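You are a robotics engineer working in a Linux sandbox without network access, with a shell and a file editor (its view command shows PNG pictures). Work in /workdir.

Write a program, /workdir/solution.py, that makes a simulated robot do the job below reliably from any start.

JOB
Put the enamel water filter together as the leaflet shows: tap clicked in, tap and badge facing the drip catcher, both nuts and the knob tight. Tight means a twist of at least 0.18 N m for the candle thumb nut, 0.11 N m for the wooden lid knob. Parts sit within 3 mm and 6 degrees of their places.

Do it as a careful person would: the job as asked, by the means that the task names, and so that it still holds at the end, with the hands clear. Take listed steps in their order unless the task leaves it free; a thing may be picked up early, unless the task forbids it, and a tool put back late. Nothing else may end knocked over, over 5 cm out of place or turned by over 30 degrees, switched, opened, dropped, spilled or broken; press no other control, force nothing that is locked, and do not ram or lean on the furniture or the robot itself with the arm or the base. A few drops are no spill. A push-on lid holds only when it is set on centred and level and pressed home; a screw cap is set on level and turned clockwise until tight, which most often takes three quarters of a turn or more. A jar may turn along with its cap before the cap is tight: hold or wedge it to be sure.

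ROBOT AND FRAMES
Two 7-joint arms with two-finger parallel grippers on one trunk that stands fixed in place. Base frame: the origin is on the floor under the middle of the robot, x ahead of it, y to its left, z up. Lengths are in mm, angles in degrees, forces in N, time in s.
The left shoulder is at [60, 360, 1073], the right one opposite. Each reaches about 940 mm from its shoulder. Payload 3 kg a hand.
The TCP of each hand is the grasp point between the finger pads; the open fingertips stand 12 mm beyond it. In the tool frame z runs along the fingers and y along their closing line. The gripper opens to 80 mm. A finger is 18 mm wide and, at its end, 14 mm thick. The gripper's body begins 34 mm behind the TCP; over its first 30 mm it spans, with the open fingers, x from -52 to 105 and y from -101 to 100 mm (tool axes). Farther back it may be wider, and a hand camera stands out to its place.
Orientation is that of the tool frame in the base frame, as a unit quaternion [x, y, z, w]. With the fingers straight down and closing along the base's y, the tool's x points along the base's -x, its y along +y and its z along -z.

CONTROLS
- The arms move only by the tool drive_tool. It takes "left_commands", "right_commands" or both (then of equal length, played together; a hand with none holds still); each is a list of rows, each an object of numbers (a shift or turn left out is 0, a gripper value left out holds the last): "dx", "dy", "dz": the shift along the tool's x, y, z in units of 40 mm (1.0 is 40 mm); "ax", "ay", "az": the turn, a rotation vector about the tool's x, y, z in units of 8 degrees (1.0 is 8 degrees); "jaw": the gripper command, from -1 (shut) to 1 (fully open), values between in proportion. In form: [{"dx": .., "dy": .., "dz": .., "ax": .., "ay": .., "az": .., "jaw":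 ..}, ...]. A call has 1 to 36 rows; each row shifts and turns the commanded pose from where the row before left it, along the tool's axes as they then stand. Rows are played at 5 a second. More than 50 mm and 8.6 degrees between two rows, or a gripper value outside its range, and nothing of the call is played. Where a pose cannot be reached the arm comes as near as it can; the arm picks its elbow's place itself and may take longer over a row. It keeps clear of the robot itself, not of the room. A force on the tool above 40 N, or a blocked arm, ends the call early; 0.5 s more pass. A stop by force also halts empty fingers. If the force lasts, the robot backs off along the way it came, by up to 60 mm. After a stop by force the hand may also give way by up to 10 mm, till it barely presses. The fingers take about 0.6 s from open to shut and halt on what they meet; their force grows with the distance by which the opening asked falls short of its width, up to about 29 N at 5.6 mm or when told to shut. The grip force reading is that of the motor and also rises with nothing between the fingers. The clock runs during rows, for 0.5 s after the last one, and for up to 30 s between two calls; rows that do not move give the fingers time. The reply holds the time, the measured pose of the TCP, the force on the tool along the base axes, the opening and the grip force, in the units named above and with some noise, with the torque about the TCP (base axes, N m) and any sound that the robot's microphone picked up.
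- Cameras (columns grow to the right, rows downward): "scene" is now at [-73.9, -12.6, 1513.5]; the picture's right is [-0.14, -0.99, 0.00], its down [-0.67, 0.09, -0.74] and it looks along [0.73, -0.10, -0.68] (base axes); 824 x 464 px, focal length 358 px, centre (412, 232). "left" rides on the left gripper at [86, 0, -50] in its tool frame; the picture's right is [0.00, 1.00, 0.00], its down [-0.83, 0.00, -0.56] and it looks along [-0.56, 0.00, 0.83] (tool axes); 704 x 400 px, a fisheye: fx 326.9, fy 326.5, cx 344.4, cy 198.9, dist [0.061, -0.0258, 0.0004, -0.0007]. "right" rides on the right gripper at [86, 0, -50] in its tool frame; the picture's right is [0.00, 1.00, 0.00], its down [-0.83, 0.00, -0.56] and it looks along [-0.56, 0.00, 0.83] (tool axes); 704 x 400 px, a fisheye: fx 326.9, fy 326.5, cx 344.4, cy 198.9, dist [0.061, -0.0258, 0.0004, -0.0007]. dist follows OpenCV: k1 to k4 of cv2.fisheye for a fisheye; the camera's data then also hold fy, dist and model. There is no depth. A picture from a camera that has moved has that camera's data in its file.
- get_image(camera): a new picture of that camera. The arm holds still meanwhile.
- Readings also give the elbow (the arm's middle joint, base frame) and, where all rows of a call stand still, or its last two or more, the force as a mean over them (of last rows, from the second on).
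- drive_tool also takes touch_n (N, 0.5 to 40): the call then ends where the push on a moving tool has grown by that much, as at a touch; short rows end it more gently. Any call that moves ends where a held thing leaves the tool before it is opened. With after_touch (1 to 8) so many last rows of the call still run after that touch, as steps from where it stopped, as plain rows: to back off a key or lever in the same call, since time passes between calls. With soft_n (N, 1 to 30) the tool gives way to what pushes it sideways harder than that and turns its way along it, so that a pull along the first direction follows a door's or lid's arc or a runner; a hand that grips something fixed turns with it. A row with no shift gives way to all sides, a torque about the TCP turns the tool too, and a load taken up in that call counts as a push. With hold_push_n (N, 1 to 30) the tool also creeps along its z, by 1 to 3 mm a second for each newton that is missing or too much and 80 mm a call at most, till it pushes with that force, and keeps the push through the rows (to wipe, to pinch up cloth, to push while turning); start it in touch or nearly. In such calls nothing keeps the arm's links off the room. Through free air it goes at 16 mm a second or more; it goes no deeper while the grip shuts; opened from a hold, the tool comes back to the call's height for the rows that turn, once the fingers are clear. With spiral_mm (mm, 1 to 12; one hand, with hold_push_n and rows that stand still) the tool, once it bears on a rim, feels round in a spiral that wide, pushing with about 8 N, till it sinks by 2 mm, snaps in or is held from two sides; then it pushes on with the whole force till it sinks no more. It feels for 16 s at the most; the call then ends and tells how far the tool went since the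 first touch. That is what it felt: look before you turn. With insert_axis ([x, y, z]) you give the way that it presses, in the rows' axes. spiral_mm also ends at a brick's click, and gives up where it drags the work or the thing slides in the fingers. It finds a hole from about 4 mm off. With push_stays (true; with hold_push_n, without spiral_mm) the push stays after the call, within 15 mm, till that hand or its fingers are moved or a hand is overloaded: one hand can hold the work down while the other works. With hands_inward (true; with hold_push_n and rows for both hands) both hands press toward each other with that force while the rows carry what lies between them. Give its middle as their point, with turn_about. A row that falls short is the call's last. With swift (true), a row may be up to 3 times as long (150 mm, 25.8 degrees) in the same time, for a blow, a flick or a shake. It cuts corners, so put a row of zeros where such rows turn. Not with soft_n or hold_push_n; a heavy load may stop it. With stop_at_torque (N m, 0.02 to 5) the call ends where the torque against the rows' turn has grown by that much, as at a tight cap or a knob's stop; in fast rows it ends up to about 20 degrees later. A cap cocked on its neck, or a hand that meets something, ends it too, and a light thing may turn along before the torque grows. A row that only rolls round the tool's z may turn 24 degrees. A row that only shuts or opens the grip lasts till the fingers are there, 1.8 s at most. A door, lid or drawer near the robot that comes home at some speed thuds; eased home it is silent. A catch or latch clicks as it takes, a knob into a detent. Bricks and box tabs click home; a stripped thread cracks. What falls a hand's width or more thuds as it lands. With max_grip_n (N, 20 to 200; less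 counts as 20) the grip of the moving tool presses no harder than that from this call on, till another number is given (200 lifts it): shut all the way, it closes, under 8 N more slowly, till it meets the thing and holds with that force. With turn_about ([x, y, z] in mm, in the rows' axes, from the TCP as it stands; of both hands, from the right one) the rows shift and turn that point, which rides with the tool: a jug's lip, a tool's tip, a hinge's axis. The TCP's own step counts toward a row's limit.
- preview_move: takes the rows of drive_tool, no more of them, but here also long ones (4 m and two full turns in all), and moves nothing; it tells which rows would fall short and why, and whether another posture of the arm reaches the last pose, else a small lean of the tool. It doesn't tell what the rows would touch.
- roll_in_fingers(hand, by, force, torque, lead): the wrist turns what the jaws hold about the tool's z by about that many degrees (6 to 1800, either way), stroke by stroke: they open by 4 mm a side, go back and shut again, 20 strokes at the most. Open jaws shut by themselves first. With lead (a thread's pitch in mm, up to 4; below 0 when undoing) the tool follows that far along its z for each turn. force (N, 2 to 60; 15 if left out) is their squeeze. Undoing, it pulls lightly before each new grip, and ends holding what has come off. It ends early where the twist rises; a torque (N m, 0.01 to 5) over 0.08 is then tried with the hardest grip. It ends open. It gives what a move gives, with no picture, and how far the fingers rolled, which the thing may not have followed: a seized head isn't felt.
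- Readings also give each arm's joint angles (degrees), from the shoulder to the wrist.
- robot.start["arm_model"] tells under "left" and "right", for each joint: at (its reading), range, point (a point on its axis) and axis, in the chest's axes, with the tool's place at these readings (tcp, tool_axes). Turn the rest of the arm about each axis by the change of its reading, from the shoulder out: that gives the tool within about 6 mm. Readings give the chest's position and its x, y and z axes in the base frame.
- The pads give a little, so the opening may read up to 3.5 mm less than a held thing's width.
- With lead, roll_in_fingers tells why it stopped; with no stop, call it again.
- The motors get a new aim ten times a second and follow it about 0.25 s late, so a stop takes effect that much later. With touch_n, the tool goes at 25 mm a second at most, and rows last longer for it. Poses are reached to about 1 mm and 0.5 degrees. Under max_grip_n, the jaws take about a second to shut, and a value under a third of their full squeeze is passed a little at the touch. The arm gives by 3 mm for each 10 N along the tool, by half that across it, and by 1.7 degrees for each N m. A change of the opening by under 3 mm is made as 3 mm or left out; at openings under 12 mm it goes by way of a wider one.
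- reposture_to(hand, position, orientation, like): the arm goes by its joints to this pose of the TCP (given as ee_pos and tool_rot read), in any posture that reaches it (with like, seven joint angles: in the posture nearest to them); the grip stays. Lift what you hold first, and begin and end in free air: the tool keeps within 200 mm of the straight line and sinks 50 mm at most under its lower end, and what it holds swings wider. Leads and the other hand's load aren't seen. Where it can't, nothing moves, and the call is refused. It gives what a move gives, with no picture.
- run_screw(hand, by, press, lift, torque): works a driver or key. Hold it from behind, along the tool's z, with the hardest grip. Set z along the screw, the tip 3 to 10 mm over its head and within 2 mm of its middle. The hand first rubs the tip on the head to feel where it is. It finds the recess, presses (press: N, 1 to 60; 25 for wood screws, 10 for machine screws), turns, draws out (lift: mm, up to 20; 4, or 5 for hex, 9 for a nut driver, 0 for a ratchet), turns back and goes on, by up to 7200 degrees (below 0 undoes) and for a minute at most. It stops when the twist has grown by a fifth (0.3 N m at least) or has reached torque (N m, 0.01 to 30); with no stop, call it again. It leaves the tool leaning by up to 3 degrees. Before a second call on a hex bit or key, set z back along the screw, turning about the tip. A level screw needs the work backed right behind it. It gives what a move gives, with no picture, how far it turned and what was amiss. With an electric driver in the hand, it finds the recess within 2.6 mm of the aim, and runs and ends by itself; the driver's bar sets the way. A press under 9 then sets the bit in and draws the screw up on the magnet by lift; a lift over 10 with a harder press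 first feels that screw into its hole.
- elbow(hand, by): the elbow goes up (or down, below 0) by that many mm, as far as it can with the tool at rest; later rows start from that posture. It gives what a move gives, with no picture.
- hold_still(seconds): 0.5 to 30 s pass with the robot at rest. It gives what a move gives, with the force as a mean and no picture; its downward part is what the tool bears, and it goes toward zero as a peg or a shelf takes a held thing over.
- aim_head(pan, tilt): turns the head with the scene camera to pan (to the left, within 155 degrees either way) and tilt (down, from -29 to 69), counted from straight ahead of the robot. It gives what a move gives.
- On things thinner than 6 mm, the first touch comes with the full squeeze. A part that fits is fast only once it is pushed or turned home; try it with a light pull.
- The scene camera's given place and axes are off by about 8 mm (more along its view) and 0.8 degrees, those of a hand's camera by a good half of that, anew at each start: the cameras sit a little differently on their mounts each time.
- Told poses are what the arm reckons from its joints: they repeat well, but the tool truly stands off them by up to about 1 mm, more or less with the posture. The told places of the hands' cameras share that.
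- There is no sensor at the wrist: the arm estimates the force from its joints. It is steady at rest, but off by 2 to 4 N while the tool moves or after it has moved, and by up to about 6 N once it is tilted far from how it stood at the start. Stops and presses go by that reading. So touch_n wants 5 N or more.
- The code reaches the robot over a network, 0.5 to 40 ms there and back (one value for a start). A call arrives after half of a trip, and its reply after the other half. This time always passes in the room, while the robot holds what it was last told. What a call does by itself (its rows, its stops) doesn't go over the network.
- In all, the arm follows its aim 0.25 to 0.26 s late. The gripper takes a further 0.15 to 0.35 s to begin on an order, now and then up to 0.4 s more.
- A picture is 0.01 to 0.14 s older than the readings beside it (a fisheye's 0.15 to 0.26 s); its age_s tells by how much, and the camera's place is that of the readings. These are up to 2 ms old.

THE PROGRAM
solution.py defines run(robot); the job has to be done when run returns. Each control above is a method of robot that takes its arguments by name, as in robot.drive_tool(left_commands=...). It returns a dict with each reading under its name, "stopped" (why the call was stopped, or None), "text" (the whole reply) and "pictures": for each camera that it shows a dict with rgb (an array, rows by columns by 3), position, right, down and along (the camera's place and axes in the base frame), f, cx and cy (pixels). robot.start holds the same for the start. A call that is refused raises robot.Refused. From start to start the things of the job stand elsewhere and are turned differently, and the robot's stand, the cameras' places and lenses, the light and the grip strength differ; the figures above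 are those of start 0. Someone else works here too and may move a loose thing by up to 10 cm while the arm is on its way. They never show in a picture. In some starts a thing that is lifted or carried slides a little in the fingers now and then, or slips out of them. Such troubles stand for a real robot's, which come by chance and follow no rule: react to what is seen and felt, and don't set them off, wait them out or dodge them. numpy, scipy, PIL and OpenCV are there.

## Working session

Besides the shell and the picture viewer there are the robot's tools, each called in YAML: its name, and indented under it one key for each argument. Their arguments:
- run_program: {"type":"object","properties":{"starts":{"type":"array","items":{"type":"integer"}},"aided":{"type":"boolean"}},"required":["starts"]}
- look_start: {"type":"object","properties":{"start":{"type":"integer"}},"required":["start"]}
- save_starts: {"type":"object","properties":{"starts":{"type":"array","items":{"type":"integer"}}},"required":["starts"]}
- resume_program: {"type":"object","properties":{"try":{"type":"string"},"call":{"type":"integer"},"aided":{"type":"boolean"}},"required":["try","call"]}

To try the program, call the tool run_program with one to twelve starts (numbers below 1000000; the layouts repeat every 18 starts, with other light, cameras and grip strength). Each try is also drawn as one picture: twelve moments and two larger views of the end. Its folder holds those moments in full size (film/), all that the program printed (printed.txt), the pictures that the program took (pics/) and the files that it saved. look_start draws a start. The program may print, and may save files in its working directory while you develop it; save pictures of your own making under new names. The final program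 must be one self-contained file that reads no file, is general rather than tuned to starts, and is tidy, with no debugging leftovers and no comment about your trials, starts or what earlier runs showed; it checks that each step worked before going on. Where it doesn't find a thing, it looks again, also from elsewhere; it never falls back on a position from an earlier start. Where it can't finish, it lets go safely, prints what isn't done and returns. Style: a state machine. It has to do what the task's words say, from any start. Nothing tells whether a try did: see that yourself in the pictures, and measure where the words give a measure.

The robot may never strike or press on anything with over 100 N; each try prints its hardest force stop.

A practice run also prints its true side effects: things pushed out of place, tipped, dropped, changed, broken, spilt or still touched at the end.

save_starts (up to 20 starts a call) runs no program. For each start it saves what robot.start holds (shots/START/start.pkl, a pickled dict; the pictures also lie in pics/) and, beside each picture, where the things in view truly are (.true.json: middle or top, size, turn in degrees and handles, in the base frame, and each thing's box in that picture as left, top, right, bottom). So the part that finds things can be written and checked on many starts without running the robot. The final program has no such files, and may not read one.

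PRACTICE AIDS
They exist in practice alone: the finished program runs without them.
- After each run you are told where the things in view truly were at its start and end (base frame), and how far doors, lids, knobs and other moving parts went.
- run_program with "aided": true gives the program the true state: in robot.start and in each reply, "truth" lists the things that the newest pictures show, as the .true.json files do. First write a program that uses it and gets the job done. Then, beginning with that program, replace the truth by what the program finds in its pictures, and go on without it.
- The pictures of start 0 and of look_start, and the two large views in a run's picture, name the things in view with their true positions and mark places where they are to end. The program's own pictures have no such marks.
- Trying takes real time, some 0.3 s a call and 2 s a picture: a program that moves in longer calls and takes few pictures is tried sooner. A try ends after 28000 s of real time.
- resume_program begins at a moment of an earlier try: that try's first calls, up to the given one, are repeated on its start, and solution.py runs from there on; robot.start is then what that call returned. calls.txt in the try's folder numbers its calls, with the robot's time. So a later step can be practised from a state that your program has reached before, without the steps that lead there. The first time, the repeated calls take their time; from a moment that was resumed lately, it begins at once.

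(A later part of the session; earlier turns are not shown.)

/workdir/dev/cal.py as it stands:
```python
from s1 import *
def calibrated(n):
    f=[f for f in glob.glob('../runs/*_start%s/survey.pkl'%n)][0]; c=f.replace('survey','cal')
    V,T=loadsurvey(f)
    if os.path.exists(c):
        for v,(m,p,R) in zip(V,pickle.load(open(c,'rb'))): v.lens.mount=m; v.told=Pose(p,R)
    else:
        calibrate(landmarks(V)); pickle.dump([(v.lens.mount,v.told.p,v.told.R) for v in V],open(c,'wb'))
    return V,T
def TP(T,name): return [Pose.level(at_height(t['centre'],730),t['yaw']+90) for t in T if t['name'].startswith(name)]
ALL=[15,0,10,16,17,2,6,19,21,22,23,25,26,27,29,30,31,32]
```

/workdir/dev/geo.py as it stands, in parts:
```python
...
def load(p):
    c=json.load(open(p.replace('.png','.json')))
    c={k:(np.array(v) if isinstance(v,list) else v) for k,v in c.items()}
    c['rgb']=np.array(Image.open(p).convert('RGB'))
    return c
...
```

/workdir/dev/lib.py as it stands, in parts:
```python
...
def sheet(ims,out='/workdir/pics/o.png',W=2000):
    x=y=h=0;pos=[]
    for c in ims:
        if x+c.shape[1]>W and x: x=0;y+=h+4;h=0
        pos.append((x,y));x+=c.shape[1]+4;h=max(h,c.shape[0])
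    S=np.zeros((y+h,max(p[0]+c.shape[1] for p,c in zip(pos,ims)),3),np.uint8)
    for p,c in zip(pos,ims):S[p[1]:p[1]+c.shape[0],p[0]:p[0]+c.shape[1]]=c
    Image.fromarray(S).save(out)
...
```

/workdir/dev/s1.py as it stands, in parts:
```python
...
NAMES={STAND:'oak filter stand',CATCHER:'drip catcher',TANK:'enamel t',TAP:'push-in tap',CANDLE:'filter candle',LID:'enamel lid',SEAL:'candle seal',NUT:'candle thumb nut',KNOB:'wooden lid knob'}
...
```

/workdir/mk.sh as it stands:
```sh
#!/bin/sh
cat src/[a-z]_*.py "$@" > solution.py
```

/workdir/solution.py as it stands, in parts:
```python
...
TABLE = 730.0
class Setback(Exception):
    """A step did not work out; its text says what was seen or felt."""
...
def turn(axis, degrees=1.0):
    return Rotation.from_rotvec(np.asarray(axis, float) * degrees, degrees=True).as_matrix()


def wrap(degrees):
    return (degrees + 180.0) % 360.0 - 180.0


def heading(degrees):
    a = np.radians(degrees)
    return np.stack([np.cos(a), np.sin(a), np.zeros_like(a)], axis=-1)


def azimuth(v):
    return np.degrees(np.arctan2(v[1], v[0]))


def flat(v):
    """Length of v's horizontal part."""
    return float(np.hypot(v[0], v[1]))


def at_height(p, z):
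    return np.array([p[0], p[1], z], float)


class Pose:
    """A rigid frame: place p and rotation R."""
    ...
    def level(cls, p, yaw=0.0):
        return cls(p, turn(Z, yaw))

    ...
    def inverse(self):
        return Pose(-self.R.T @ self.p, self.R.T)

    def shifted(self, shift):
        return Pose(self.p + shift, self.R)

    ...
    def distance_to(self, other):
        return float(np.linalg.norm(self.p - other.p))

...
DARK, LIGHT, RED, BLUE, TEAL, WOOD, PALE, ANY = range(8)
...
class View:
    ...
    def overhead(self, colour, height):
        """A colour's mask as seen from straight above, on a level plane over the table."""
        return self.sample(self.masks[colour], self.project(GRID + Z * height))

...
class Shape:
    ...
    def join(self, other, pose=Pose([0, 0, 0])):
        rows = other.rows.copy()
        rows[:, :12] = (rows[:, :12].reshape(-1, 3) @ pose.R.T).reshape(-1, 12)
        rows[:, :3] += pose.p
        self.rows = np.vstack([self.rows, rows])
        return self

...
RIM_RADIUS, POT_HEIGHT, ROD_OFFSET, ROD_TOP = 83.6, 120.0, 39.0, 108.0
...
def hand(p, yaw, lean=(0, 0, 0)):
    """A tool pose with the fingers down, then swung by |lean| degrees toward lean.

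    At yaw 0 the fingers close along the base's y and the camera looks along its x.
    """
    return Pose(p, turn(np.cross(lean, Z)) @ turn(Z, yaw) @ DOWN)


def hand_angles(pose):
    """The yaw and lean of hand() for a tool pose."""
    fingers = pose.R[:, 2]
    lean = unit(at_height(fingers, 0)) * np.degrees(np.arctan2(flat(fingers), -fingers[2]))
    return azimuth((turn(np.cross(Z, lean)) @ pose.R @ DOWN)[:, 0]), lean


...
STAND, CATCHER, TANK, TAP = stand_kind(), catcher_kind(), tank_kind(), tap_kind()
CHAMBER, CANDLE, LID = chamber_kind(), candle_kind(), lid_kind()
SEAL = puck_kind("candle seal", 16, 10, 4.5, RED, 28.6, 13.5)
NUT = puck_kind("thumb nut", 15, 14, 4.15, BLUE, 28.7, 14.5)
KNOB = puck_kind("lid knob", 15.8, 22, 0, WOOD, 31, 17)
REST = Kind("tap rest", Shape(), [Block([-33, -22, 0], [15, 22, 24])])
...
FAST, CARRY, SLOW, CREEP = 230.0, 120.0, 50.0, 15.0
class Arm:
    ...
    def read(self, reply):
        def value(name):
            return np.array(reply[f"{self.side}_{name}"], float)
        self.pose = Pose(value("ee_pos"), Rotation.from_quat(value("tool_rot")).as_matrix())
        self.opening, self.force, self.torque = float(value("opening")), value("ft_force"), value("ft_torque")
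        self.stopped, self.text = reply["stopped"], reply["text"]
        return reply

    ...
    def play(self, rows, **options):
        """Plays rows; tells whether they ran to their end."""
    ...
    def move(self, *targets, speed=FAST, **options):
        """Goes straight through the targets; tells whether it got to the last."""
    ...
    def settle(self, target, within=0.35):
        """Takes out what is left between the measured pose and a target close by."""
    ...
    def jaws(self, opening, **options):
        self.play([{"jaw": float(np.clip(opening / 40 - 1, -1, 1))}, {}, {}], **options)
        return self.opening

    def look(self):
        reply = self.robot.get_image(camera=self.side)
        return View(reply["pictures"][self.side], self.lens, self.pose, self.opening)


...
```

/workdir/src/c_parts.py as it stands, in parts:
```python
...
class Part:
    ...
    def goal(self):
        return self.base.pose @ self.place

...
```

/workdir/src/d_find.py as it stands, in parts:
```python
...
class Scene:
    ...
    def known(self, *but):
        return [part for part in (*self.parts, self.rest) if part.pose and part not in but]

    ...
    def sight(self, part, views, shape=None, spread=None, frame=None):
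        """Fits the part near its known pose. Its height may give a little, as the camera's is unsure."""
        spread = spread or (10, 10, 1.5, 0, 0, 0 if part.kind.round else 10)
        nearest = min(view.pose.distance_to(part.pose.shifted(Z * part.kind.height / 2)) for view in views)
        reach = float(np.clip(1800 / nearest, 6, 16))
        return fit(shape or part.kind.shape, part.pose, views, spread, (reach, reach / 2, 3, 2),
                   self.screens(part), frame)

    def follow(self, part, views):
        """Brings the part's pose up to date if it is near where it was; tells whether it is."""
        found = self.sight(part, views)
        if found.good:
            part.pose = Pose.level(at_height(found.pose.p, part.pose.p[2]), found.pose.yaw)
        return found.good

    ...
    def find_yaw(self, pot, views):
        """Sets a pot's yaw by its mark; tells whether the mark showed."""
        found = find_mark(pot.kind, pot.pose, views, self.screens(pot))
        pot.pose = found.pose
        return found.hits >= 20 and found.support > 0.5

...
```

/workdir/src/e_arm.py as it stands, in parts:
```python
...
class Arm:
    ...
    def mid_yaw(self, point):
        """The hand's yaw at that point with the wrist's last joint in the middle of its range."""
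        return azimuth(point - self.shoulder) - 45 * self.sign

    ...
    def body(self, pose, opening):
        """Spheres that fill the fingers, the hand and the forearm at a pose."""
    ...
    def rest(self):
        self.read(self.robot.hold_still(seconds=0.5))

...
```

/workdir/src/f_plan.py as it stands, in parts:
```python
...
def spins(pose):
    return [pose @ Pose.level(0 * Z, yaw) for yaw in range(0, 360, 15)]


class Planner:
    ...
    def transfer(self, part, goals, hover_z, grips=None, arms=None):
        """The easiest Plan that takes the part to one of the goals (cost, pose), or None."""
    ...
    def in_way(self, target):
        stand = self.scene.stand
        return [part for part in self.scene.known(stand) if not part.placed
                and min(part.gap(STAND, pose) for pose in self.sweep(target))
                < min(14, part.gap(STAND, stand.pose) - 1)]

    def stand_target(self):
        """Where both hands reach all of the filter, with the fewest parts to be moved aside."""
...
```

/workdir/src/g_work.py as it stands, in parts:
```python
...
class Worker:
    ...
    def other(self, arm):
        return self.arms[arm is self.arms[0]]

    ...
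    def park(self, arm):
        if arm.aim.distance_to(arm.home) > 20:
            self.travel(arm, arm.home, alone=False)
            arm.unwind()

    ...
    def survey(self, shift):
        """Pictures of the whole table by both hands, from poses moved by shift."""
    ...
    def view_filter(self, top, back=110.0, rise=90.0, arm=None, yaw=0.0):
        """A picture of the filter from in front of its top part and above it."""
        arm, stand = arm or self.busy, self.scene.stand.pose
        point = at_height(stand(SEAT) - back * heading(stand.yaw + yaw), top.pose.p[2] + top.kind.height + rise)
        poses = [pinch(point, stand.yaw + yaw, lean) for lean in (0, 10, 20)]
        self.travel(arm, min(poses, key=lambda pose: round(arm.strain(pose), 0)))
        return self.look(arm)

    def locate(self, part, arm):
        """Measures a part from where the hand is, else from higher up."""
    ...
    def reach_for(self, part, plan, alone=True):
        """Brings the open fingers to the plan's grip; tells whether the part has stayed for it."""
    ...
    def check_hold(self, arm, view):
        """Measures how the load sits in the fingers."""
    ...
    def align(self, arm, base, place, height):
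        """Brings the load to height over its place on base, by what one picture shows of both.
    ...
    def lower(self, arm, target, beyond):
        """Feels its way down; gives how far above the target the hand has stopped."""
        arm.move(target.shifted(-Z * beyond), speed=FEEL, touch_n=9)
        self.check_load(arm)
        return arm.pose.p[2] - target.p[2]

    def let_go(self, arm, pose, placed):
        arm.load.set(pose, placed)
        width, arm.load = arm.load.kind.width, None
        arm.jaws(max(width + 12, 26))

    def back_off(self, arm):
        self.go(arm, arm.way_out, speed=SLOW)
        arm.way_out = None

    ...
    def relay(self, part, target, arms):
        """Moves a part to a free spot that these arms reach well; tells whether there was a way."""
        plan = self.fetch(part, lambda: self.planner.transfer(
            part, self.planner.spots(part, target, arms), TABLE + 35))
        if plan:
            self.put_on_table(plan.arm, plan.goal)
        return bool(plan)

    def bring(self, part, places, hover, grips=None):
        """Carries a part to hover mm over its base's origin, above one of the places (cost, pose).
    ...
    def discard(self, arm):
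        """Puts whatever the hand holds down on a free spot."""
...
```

```bash
cd /workdir; cat > src/h_job.py <<'EOF'


# ---------------------------------------------------------------- the job

THREAD_PITCH = 1.25
TIGHT = 0.3
TIPPED = Pose([-25, 0, 0], turn(Y, -8)) @ Pose([25, 0, 0])


class Job(Worker):
    """The state machine: each state does a piece of its step, checks it and gives the next state."""

    def __init__(self, robot):
        super().__init__(robot)
        self.troubles = (Setback, robot.Refused)
        self.target, self.tight = None, set()

    def run(self):
        state, visits, setbacks = self.take_stock, collections.Counter(), collections.Counter()
        while state:
            name = state.__name__
            visits[name] += 1
            try:
                state = state()
            except self.troubles as trouble:
                print(f"{name}: {trouble}")
                setbacks[name] += 1
                state = self.recover
            if setbacks[name] > 4 or visits[name] > 30:
                state = self.give_up()

    def take_stock(self):
        for shift in ([0, 0, 0], [-40, -70, 30], [30, 60, -20]):
            missing = self.scene.take_stock(self.survey(shift))
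            if not missing:
                return self.place_stand
        raise Setback("cannot find the " + ", ".join(part.kind.name for part in missing))

    def place_stand(self):
        """Draws the stand, by the inside of its frame, to where both hands reach over it."""
        stand = self.scene.stand
        if self.scene.catcher.placed or (self.target and stand.pose.distance_to(self.target) < 12):
            return self.place_catcher
        target = self.target = self.planner.stand_target()
        blocking = self.planner.in_way(target)
        if blocking:
            if not any(self.relay(part, target, self.arms) for part in blocking if part.kind not in (TAP, REST)):
                raise Setback("there is no room for the stand")
            return self.place_stand
        plan = self.planner.transfer(stand, [(0, target)], TABLE + HOVER)
        if not plan:
            raise Setback("no hand reaches the stand")
        if self.reach_for(stand, plan):
            arm = plan.arm
            arm.jaws(80)
            if not 60 < arm.opening < 74:
                raise Setback("the fingers are not in the stand's frame")
            drawn = arm.move(target @ plan.grip, speed=SLOW)
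            stand.pose = Pose.level(at_height((arm.pose @ plan.grip.inverse()).p, TABLE), target.yaw)
            arm.jaws(STAND.gape)
            arm.way_out = arm.aim.shifted(Z * 90)
            if not drawn:
                raise Setback("the stand has caught on something")
            self.back_off(arm)
            self.locate(stand, arm)
        return self.place_stand

    def confirm(self, part, view, within=3.0):
        """Checks in a picture that a part sits in its place; if not, it counts as loose again."""
        scene = self.scene
        base = scene.sight(part.base, [view])
        found = scene.sight(part, [view], spread=(3, 3, 2, 2, 2, 0 if part.kind.round else 3))
        pose = part.pose
        if found.good:
            off = found.pose.p - (base.pose if base.good else part.base.pose)(part.place.p)
            sits = flat(off) < within and abs(off[2]) < 3.5 and found.pose.tilt < 3.5
            pose = Pose.level(found.pose.p if not sits else at_height(found.pose.p, part.goal.p[2]), found.pose.yaw)
        part.set(pose, found.good and sits)
        if not found.good:
            raise Setback(f"the {part.kind.name} does not show in its place")
        return part.placed

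    def set_on(self, part, places, hover, near, grips=None):
        """Carries a part over its base, aligns it from near mm above its place and lowers it.

        Gives the arm, still holding it, and the place.
        """
        arm, place = self.bring(part, places, hover, grips)
        for nudge in (0 * Z, *heading(np.array([0, 180, 90, 270])) * 1.8):
            target = self.align(arm, part.base, place, near).shifted(nudge)
            arm.settle(target.shifted(Z * near))
            if self.lower(arm, target, 0 if part.kind is SEAL else 5) < 4:
                return arm, place
            self.go(arm, target.shifted(Z * near), speed=CREEP)
        raise Setback(f"the {part.kind.name} does not go down into its place")

    def place_catcher(self):
        """Sets the catcher into the frame, near edge first, which keeps the hand off the seat."""
        catcher = self.scene.catcher
        if catcher.placed:
            return self.place_tank
        places = [(0, catcher.place @ TIPPED @ Pose.level(0 * Z, yaw)) for yaw in (0, 180)]
        arm, _ = self.set_on(catcher, places, 50, 16)
        self.let_go(arm, catcher.goal, True)
        self.back_off(arm)
        self.confirm(catcher, self.view_filter(self.scene.stand, 130, 70))
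        return self.place_catcher

    def facing(self, pot):
        """By how many degrees the pot's mark is turned away from the catcher."""
        return wrap(pot.pose.yaw - self.scene.stand.pose.yaw)

    def place_pot(self, pot, wanted, within):
        """Sets a pot on its base or turns it there; tells whether it already sat as wanted."""
        if pot.placed and abs(self.facing(pot) - wanted) < 2.5:
            return True
        base = pot.base
        aim = self.scene.stand.pose.yaw + wanted - base.pose.yaw
        places = [(0 if miss == 0 else 8 + abs(miss) / 30, pot.place @ Pose.level(0 * Z, aim + miss))
                  for miss in (0, 30, -30, 60, -60, 90, -90, 135, -135, 180)]
        hover = base.kind.height + 14
        arm, place = self.set_on(pot, places, hover, hover - pot.place.p[2])
        self.let_go(arm, base.pose @ place, True)
        self.back_off(arm)
        views = [self.view_filter(pot, yaw=yaw) for yaw in (-25 * arm.sign, 15 * arm.sign)]
        self.scene.follow(self.scene.stand, views[-1:]) if pot.kind is TANK else None
        if self.confirm(pot, views[-1], within) and not self.scene.find_yaw(pot, views):
            print(f"the mark of the {pot.kind.name} is not on the near side")
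        return False

    def place_tank(self):
        if self.scene.tap.placed or self.place_pot(self.scene.tank, 1.0, 2.5):
            return self.fit_tap
        return self.place_tank

    def hold_tank(self, helper, arm, pose):
        """Takes the tank by its far rim, clear of the other arm at that pose."""
        tank, theirs = self.scene.tank, arm.body(pose, arm.opening)

        def apart(grip):
            ours = helper.body(tank.pose @ grip, TANK.gape)
            gaps = np.linalg.norm(ours[:, None, :3] - theirs[:, :3], axis=-1) - ours[:, 3:] - theirs[:, 3]
            return gaps.min() > 25

        grips = [grip for grip in TANK.grips if 10 < helper.sign * azimuth(grip.p) < 50 and apart(grip)]
        plan = self.planner.transfer(tank, [(0, tank.pose)], tank.pose.p[2], grips, [helper])
        if not plan or not self.reach_for(tank, plan, alone=False):
            raise Setback("the second hand cannot hold the tank")
        helper.jaws(0)
        if not helper.grips(TANK):
            raise Setback("the fingers did not close on the tank")

    def push_home(self, arm, along):
        """Pushes in small steps till the tap snaps in, then eases off; tells whether it has."""
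        arm.rest()
        free = arm.force @ along
        arm.move(arm.aim.shifted(along * 26), speed=FEEL, touch_n=8)
        for _ in range(20):
            if "snap" in arm.sounds or free - arm.force @ along > 26:
                break
            arm.move(arm.aim.shifted(along * 1.2), speed=FEEL)
        for _ in range(20):
            if free - arm.force @ along < 5:
                break
            arm.move(arm.aim.shifted(-along * 1.0), speed=FEEL)
        return "snap" in arm.sounds

    def fit_tap(self):
        scene = self.scene
        tap, tank = scene.tap, scene.tank
        if tap.placed:
            return self.place_chamber
        arm, _ = self.bring(tap, [(0, tap.place.shifted(-X * 6))], 0, before=-X * 30)
        helper, along = self.other(arm), tank.pose.R[:, 0]
        self.hold_tank(helper, arm, tap.goal @ arm.hold.inverse())
        for nudge in ([0, 0, 0], [0, 0, 2.5], [0, 0, -2.5], [0, 2.5, 0], [0, -2.5, 0]):
            self.go(arm, arm.way_out, arm.way_out.shifted([0, 40 * arm.sign, 30]), speed=SLOW)
            view = self.look(arm)
            self.check_hold(arm, view)
            socket = scene.sight(tank, [view], TANK.mark, (0.5, 2, 2, 0, 0, 0))
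            target = ((socket.pose if socket.good else tank.pose) @ tap.place @ arm.hold.inverse()).shifted(nudge)
            self.go(arm, target.shifted(-along * 36), speed=SLOW)
            arm.settle(target.shifted(-along * 22))
            arm.sounds = ""
            if self.push_home(arm, along):
                break
        else:
            raise Setback("the tap does not click in")
        self.let_go(arm, tap.goal, True)
        arm.way_out = arm.aim @ Pose(-Z * 70)
        self.back_off(arm)
        helper.jaws(TANK.gape)
        self.back_off(helper)
        if "pop" in arm.sounds:
            raise Setback("the tap has come out again")
        view = self.view_filter(tank, arm=arm)
        scene.follow(scene.stand, [view])
        self.confirm(tank, view)
        self.confirm(tap, view, 4)
        return self.place_tank

    def place_chamber(self):
        if self.scene.seals[0].placed or self.place_pot(self.scene.chamber, 1.5, 3.0):
            return self.place_seals
        return self.place_chamber

    def thread_on(self, part, heights):
        """Lets a part down a rod of the chamber, to one of these heights over its floor."""
        places = [((z - heights[0]) / 4, pose) for z in heights for pose in spins(Pose(at_height(part.place.p, z)))]
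        arm, place = self.bring(part, places, POT_HEIGHT + 12)
        self.put(arm, part, place, ROD_TOP + 7 - place.p[2])
        self.let_go(arm, part.goal, True)
        self.back_off(arm)
        if not self.confirm(part, self.view_filter(part.base, 20, 60), 4):
            raise Setback(f"the {part.kind.name} is not on its rod")

    def place_seals(self):
        for seal in self.scene.seals:
            if not seal.placed:
                self.thread_on(seal, (83, 91, 97))
        return self.place_candles

    def place_candles(self):
        for candle in self.scene.candles:
            if not candle.placed:
                self.thread_on(candle, (24, 32))
        return self.fit_nuts

    def screw_down(self, arm, part, travel):
        """Turns a nut or knob that rests travel mm over its place till it is tight.

        The hand pushes down meanwhile, so that what lies below does not turn along.
        """
        kind, turned, stops = part.kind, 0.0, 0
        axis = at_height(part.pose.p, part.goal.p[2] + kind.grips[0].p[2])
        for _ in range(int(travel / THREAD_PITCH * 360 / 280) + 8):
            if arm.opening > kind.width + 4:
                point = axis + Z * max(travel - THREAD_PITCH * turned / 360, 0)
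                arm.settle(hand(point, arm.mid_yaw(point) + 140))
                arm.jaws(0)
                if not arm.grips(kind):
                    raise Setback(f"the fingers did not close on the {kind.name}")
            roll = arm.roll(arm.pose)
            free = arm.play([{"az": 1.25}] * max(int((roll + 140) / 10), 1), hold_push_n=13, stop_at_torque=TIGHT)
            stroke = roll - arm.roll(arm.pose)
            turned, stops = turned + stroke, 0 if free else 1 + stops * (stroke < 30)
            arm.jaws(kind.width + 10)
            arm.aim = arm.pose
            if stops == 2:
                return
        raise Setback(f"the {kind.name} does not get tight")

    def screw_on(self, part, top, travel):
        """Screws a part onto a thread that ends at top in its base's frame."""
        if not part.placed:
            upright = [grip for grip in part.kind.grips if grip.R[2, 2] < -0.999]
            places = [(0, pose) for pose in spins(part.place.shifted(Z * travel))]
            arm, place = self.bring(part, places, part.base.kind.height + 10, upright)
            self.put(arm, part, place, top + 7 - place.p[2])
            part.set(Pose(at_height(part.pose.p, part.goal.p[2])), True)
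            arm.load = None
        else:
            arm, travel = self.busy, 0
            arm.jaws(part.kind.width + 10)
            self.travel(arm, hand(part.pose.p + Z * 50, arm.mid_yaw(part.pose.p)))
            arm.way_out = arm.aim
        self.screw_down(arm, part, travel)
        self.back_off(arm)
        self.tight.add(part)

    def fit_nuts(self):
        for nut in self.scene.nuts:
            if nut not in self.tight:
                self.screw_on(nut, ROD_TOP, 7)
        return self.place_lid

    def place_lid(self):
        lid = self.scene.lid
        if lid.placed:
            return self.fit_knob
        self.scene.follow(lid.base, [self.view_filter(lid.base)])
        arm, _ = self.set_on(lid, [(0, pose) for pose in spins(lid.place)], POT_HEIGHT + 14, 18)
        self.let_go(arm, lid.goal, True)
        self.back_off(arm)
        self.confirm(lid, self.view_filter(lid, 60, 35))
        return self.place_lid

    def fit_knob(self):
        if self.scene.knob not in self.tight:
            self.screw_on(self.scene.knob, LID.height, 4)
        return self.inspect

    def inspect(self):
        scene = self.scene
        self.view_filter(scene.knob, 130, 30)
        for arm in self.arms:
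            self.park(arm)
        print("The water filter is put together.")

    def clear_hands(self):
        """Gets both hands out of the work and puts down what they hold."""
        for arm in sorted(self.arms, key=lambda arm: not arm.load):
            if arm.way_out:
                if not arm.load:
                    arm.jaws(STAND.gape if arm.opening > 60 else arm.opening + 20)
                arm.aim = arm.pose
                self.back_off(arm)
        for arm in self.arms:
            if arm.load:
                self.discard(arm)

    def recover(self):
        self.clear_hands()
        return self.take_stock

    def give_up(self):
        with contextlib.suppress(*self.troubles):
            self.clear_hands()
        for arm in self.arms:
            with contextlib.suppress(*self.troubles):
                self.park(arm)
        screwed = (NUT, KNOB)
        left = [part.kind.name for part in self.scene.parts
                if part.base and not (part in self.tight if part.kind in screwed else part.placed)]
        print("Not done: " + ", ".join(left))


def run(robot):
    Job(robot).run()
EOF
python3 - <<'EOF'
p='/workdir/src/h_job.py'; s=open(p).read()
old=s[s.index('    def set_on('):s.index('    def place_catcher')]
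new='''    def put(self, arm, part, place, near):
        """Aligns the load from near mm above its place and lowers it there."""
        for nudge in (0 * Z, *heading(np.array([0, 180, 90, 270])) * 1.8):
            target = self.align(arm, part.base, place, near).shifted(nudge)
            arm.settle(target.shifted(Z * near))
            if self.lower(arm, target, 5 if place.p[2] < part.place.p[2] + 7.5 else 0) < 3.5:
                return
            self.go(arm, target.shifted(Z * near), speed=CREEP)
        raise Setback(f"the {part.kind.name} does not go down into its place")

    def set_on(self, part, places, hover, near):
        """Carries a part over its base, sets it down in one of the places and lets go of it."""
        arm, place = self.bring(part, places, hover)
        self.put(arm, part, place, near(place))
        self.let_go(arm, part.goal @ Pose.level(0 * Z, place.yaw), True)
        arm.way_out = arm.aim.shifted(Z * max(hover - place.p[2], 45))
        self.back_off(arm)

'''
s=s.replace(old,new)
s=s.replace('''        arm, _ = self.set_on(catcher, places, 50, 16)
        self.let_go(arm, catcher.goal, True)
        self.back_off(arm)
''','''        self.set_on(catcher, places, 50, 34)
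''')
s=s.replace('''        arm, place = self.set_on(pot, places, hover, hover - pot.place.p[2])
        self.let_go(arm, base.pose @ place, True)
        self.back_off(arm)
        views = [self.view_filter(pot, yaw=yaw) for yaw in (-25 * arm.sign, 15 * arm.sign)]''','''        self.set_on(pot, places, hover, hover - 3)
        views = [self.view_filter(pot, yaw=yaw * self.busy.sign) for yaw in (-25, 15)]''')
s=s.replace('''        arm, place = self.bring(part, places, POT_HEIGHT + 12)
        self.put(arm, part, place, ROD_TOP + 7 - place.p[2])
        self.let_go(arm, part.goal, True)
        self.back_off(arm)
''','''        self.set_on(part, places, POT_HEIGHT + 12, ROD_TOP + 7)
''')
s=s.replace('''        arm, _ = self.set_on(lid, [(0, pose) for pose in spins(lid.place)], POT_HEIGHT + 14, 18)
        self.let_go(arm, lid.goal, True)
        self.back_off(arm)
''','''        self.set_on(lid, [(0, pose) for pose in spins(lid.place)], POT_HEIGHT + 14, POT_HEIGHT + 11)
''')
s=s.replace("self.put(arm, part, place, near(place))","self.put(arm, part, place, near - place.p[2])")
s=s.replace("        self.scene.follow(self.scene.stand, views[-1:]) if pot.kind is TANK else None\n","")
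s=s.replace('''        arm, _ = self.bring(tap, [(0, tap.place.shifted(-X * 6))], 0, before=-X * 30)
''','''        arm, _ = self.bring(tap, [(0, tap.place.shifted(-X * 36))], 0)
''')
open(p,'w').write(s)
EOF
cat > dev/debug.py <<'EOF'


# ======== debugging aids (development only)
import time as _time
np.set_printoptions(suppress=True, precision=1, linewidth=200)
_NAMES={STAND:'oak filter stand',CATCHER:'drip catcher',TANK:'enamel tank',CHAMBER:'enamel top',TAP:'push-in tap',CANDLE:'filter candle',LID:'enamel lid',SEAL:'candle seal',NUT:'candle thumb nut',KNOB:'wooden lid knob'}
_S={'truth':[],'calls':0,'t':0,'pic':0}
class _Robot:
    def __init__(s,r): s.r=r; s.start=r.start; s.Refused=r.Refused
    def __getattr__(s,n):
        def f(**k):
            _S['calls']+=1
            rep=getattr(s.r,n)(**k)
            if 'time' in rep: _S['t']=rep['time']
            if n=='get_image': _S['truth']=rep.get('truth',[]); _S['pic']=_S['calls']
            for l in rep['text'].splitlines():
                if l.startswith('heard'): _log('   ',l)
            if rep.get('stopped') and 'as much as was asked' not in rep['stopped'] and 'torque' not in rep['stopped']: _log('    STOP',rep['stopped'][:110])
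            return rep
        return f
def _log(*a): print('%4d %4.0f'%(_S['calls'],_S['t']),*a,flush=True)
def _true(kind,pose):
    c=[t for t in _S['truth'] if t['name'].startswith(_NAMES.get(kind,'??'))]
    if not c: return ''
    mid=pose(Z*(42 if kind is TAP else kind.height/2))
    t=min(c,key=lambda t:np.linalg.norm(mid-t['centre']))
    return 'err %s'%(mid-t['centre'])+('' if kind.round and not kind.mark else ' yaw %.1f'%wrap(pose.yaw-t['yaw']-90))+(' tilt %s'%t['tilt'] if t['tilt'] and kind is not TAP else '')
def _hand(p): y,l=hand_angles(p); return '%s yaw %.0f lean %.0f'%(p.p.round(),y,np.linalg.norm(l))
def _wrap(cls,name,after=None,before=None):
    f=getattr(cls,name)
    def g(self,*a,**k):
        if before: before(self,*a,**k)
        r=f(self,*a,**k)
        if after: after(r,self,*a,**k)
        return r
    g.__name__=name; setattr(cls,name,g)
_last=[None]
for _n in 'take_stock place_stand place_catcher place_tank fit_tap place_chamber place_seals place_candles fit_nuts place_lid fit_knob inspect recover'.split():
    def _b(self,_n=_n):
        if _last[0]!=_n: _log('==',_n)
        _last[0]=_n
    _wrap(Job,_n,before=_b)
_quiet=[0]
_wrap(Scene,'notice',before=lambda *a:_quiet.__setitem__(0,1),after=lambda *a:_quiet.__setitem__(0,0))
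_wrap(Scene,'take_stock',before=lambda *a:_quiet.__setitem__(0,1),after=lambda r,s,v:(_quiet.__setitem__(0,0),_log('  stock',[(p.kind.name[-4:],*p.pose.p[:2].round().astype(int).tolist()) for p in s.known()],'missing',[p.kind.name for p in r],[a.mount for a in {x.lens:0 for x in v}])))
_wrap(Scene,'sight',after=lambda r,s,part,views,*a,**k:_quiet[0] or _log('    see',part.kind.name,'%d/%d'%(r.hits,r.expected),r.pose.p,'tilt %.1f'%r.pose.tilt if r.pose.tilt>.05 else '',_true(part.kind,r.pose)))
_wrap(Scene,'search',after=lambda r,s,part,views,*a:len(views)>1 or _log('    search',part.kind.name,r,part.pose.p,_true(part.kind,part.pose)))
_wrap(Scene,'find_yaw',after=lambda r,s,part,views:_log('    yaw',part.kind.name,r,'%.1f'%part.pose.yaw,_true(part.kind,part.pose)))
_wrap(Planner,'transfer',after=lambda r,s,part,*a,**k:_log('  plan',part.kind.name,*(('%.1f'%r.cost,r.arm.side,_hand(part.pose@r.grip),'->',_hand(r.goal@r.grip)) if r else ('NONE',))))
_wrap(Planner,'stand_target',after=lambda r,s:_log('  target',r.p,round(r.yaw),[p.kind.name for p in s.in_way(r)]))
_wrap(Worker,'lower',after=lambda r,s,arm,*a:_log('   lowered to %.1f above'%r,arm.pose.p,'F',arm.force,'open',arm.opening))
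_wrap(Job,'confirm',after=lambda r,s,part,*a:_log('   confirm',part.kind.name,r))
_wrap(Job,'push_home',after=lambda r,s,arm,*a:_log('   pushed',r,arm.pose.p,arm.force))
_wrap(Arm,'play',after=lambda r,s,rows,**k:'stop_at_torque' in k and _log('   stroke',r,'roll %.0f'%s.roll(s.pose),s.pose.p,'F',s.force,'Mz %.2f'%s.torque[2]))
def run(robot):
    job=Job(_Robot(robot))
    try: job.run()
    finally: _log('end; cpu %.0f s'%_time.process_time())
EOF
./mk.sh dev/debug.py; python3 -c "exec(open('solution.py').read())"
cat > dev/p1.py <<'EOF'
# offline planning check on true layouts
from cal import *
import lib
for f in ('g_work','h_job'): exec(compile(open('/workdir/src/%s.py'%f).read(),f,'exec'))
class R:
    start=pickle.load(open('/workdir/shots/0/start.pkl','rb')); Refused=KeyError
def setup(n):
    V,T=calibrated(n); job=Job(R); sc=job.scene; used={}
    N=dict(NAMES); N[TANK]='enamel tank'; N[CHAMBER]='enamel top'
    for p in sc.parts:
        k=used[p.kind]=used.get(p.kind,-1)+1; p.pose=TP(T,N[p.kind])[k]
    sc.rest.pose=sc.tap.pose
    sc.bare=np.max([v.overhead(PALE,0) for v in V],0)>0.5
    return job
if __name__=='__main__':
    ims=[]
    for n in ALL:
        job=setup(n); t0=time.time(); t=job.planner.stand_target(); print(n%18,t.p,round(t.yaw),[p.kind.name for p in job.planner.in_way(t)],'%.1f'%(time.time()-t0))
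        ims.append(np.dstack([job.scene.bare.astype(np.uint8)*255]*3)[::-1,::-1])
    sheet(ims,W=1600)
EOF
cd dev; python3 p1.py
```

```text
15 [662.  10. 730.] 0 ['thumb nut', 'candle seal', 'candle seal'] 0.4
0 [662. -80. 730.] 0 ['candle seal'] 0.4
10 [662. -70. 730.] 0 ['candle seal', 'candle seal'] 0.4
16 [662. -50. 730.] -6 ['thumb nut', 'drip catcher'] 0.5
17 [662. -30. 730.] 0 ['lid knob', 'thumb nut', 'candle seal'] 0.5
2 [662. -30. 730.] 0 ['thumb nut', 'thumb nut', 'candle seal'] 0.5
6 [662. -40. 730.] 0 ['lid knob'] 0.5
1 [662.  20. 730.] 6 ['thumb nut', 'candle seal'] 0.5
3 [662. -40. 730.] 0 [] 0.5
4 [662. -80. 730.] 0 ['thumb nut', 'drip catcher'] 0.4
5 [662. -10. 730.] 0 ['filter candle', 'candle seal', 'candle seal'] 0.5
7 [662.  20. 730.] 0 ['thumb nut'] 0.5
8 [662. -50. 730.] 0 ['lid knob', 'candle seal'] 0.5
9 [662. -40. 730.] 6 ['candle seal', 'candle seal'] 0.5
11 [662. -50. 730.] 0 ['candle seal', 'candle seal'] 0.4
12 [662.  10. 730.] 0 ['thumb nut', 'candle seal'] 0.4
13 [662. -60. 730.] 0 ['thumb nut'] 0.5
14 [662. -30. 730.] 0 [] 0.4
```

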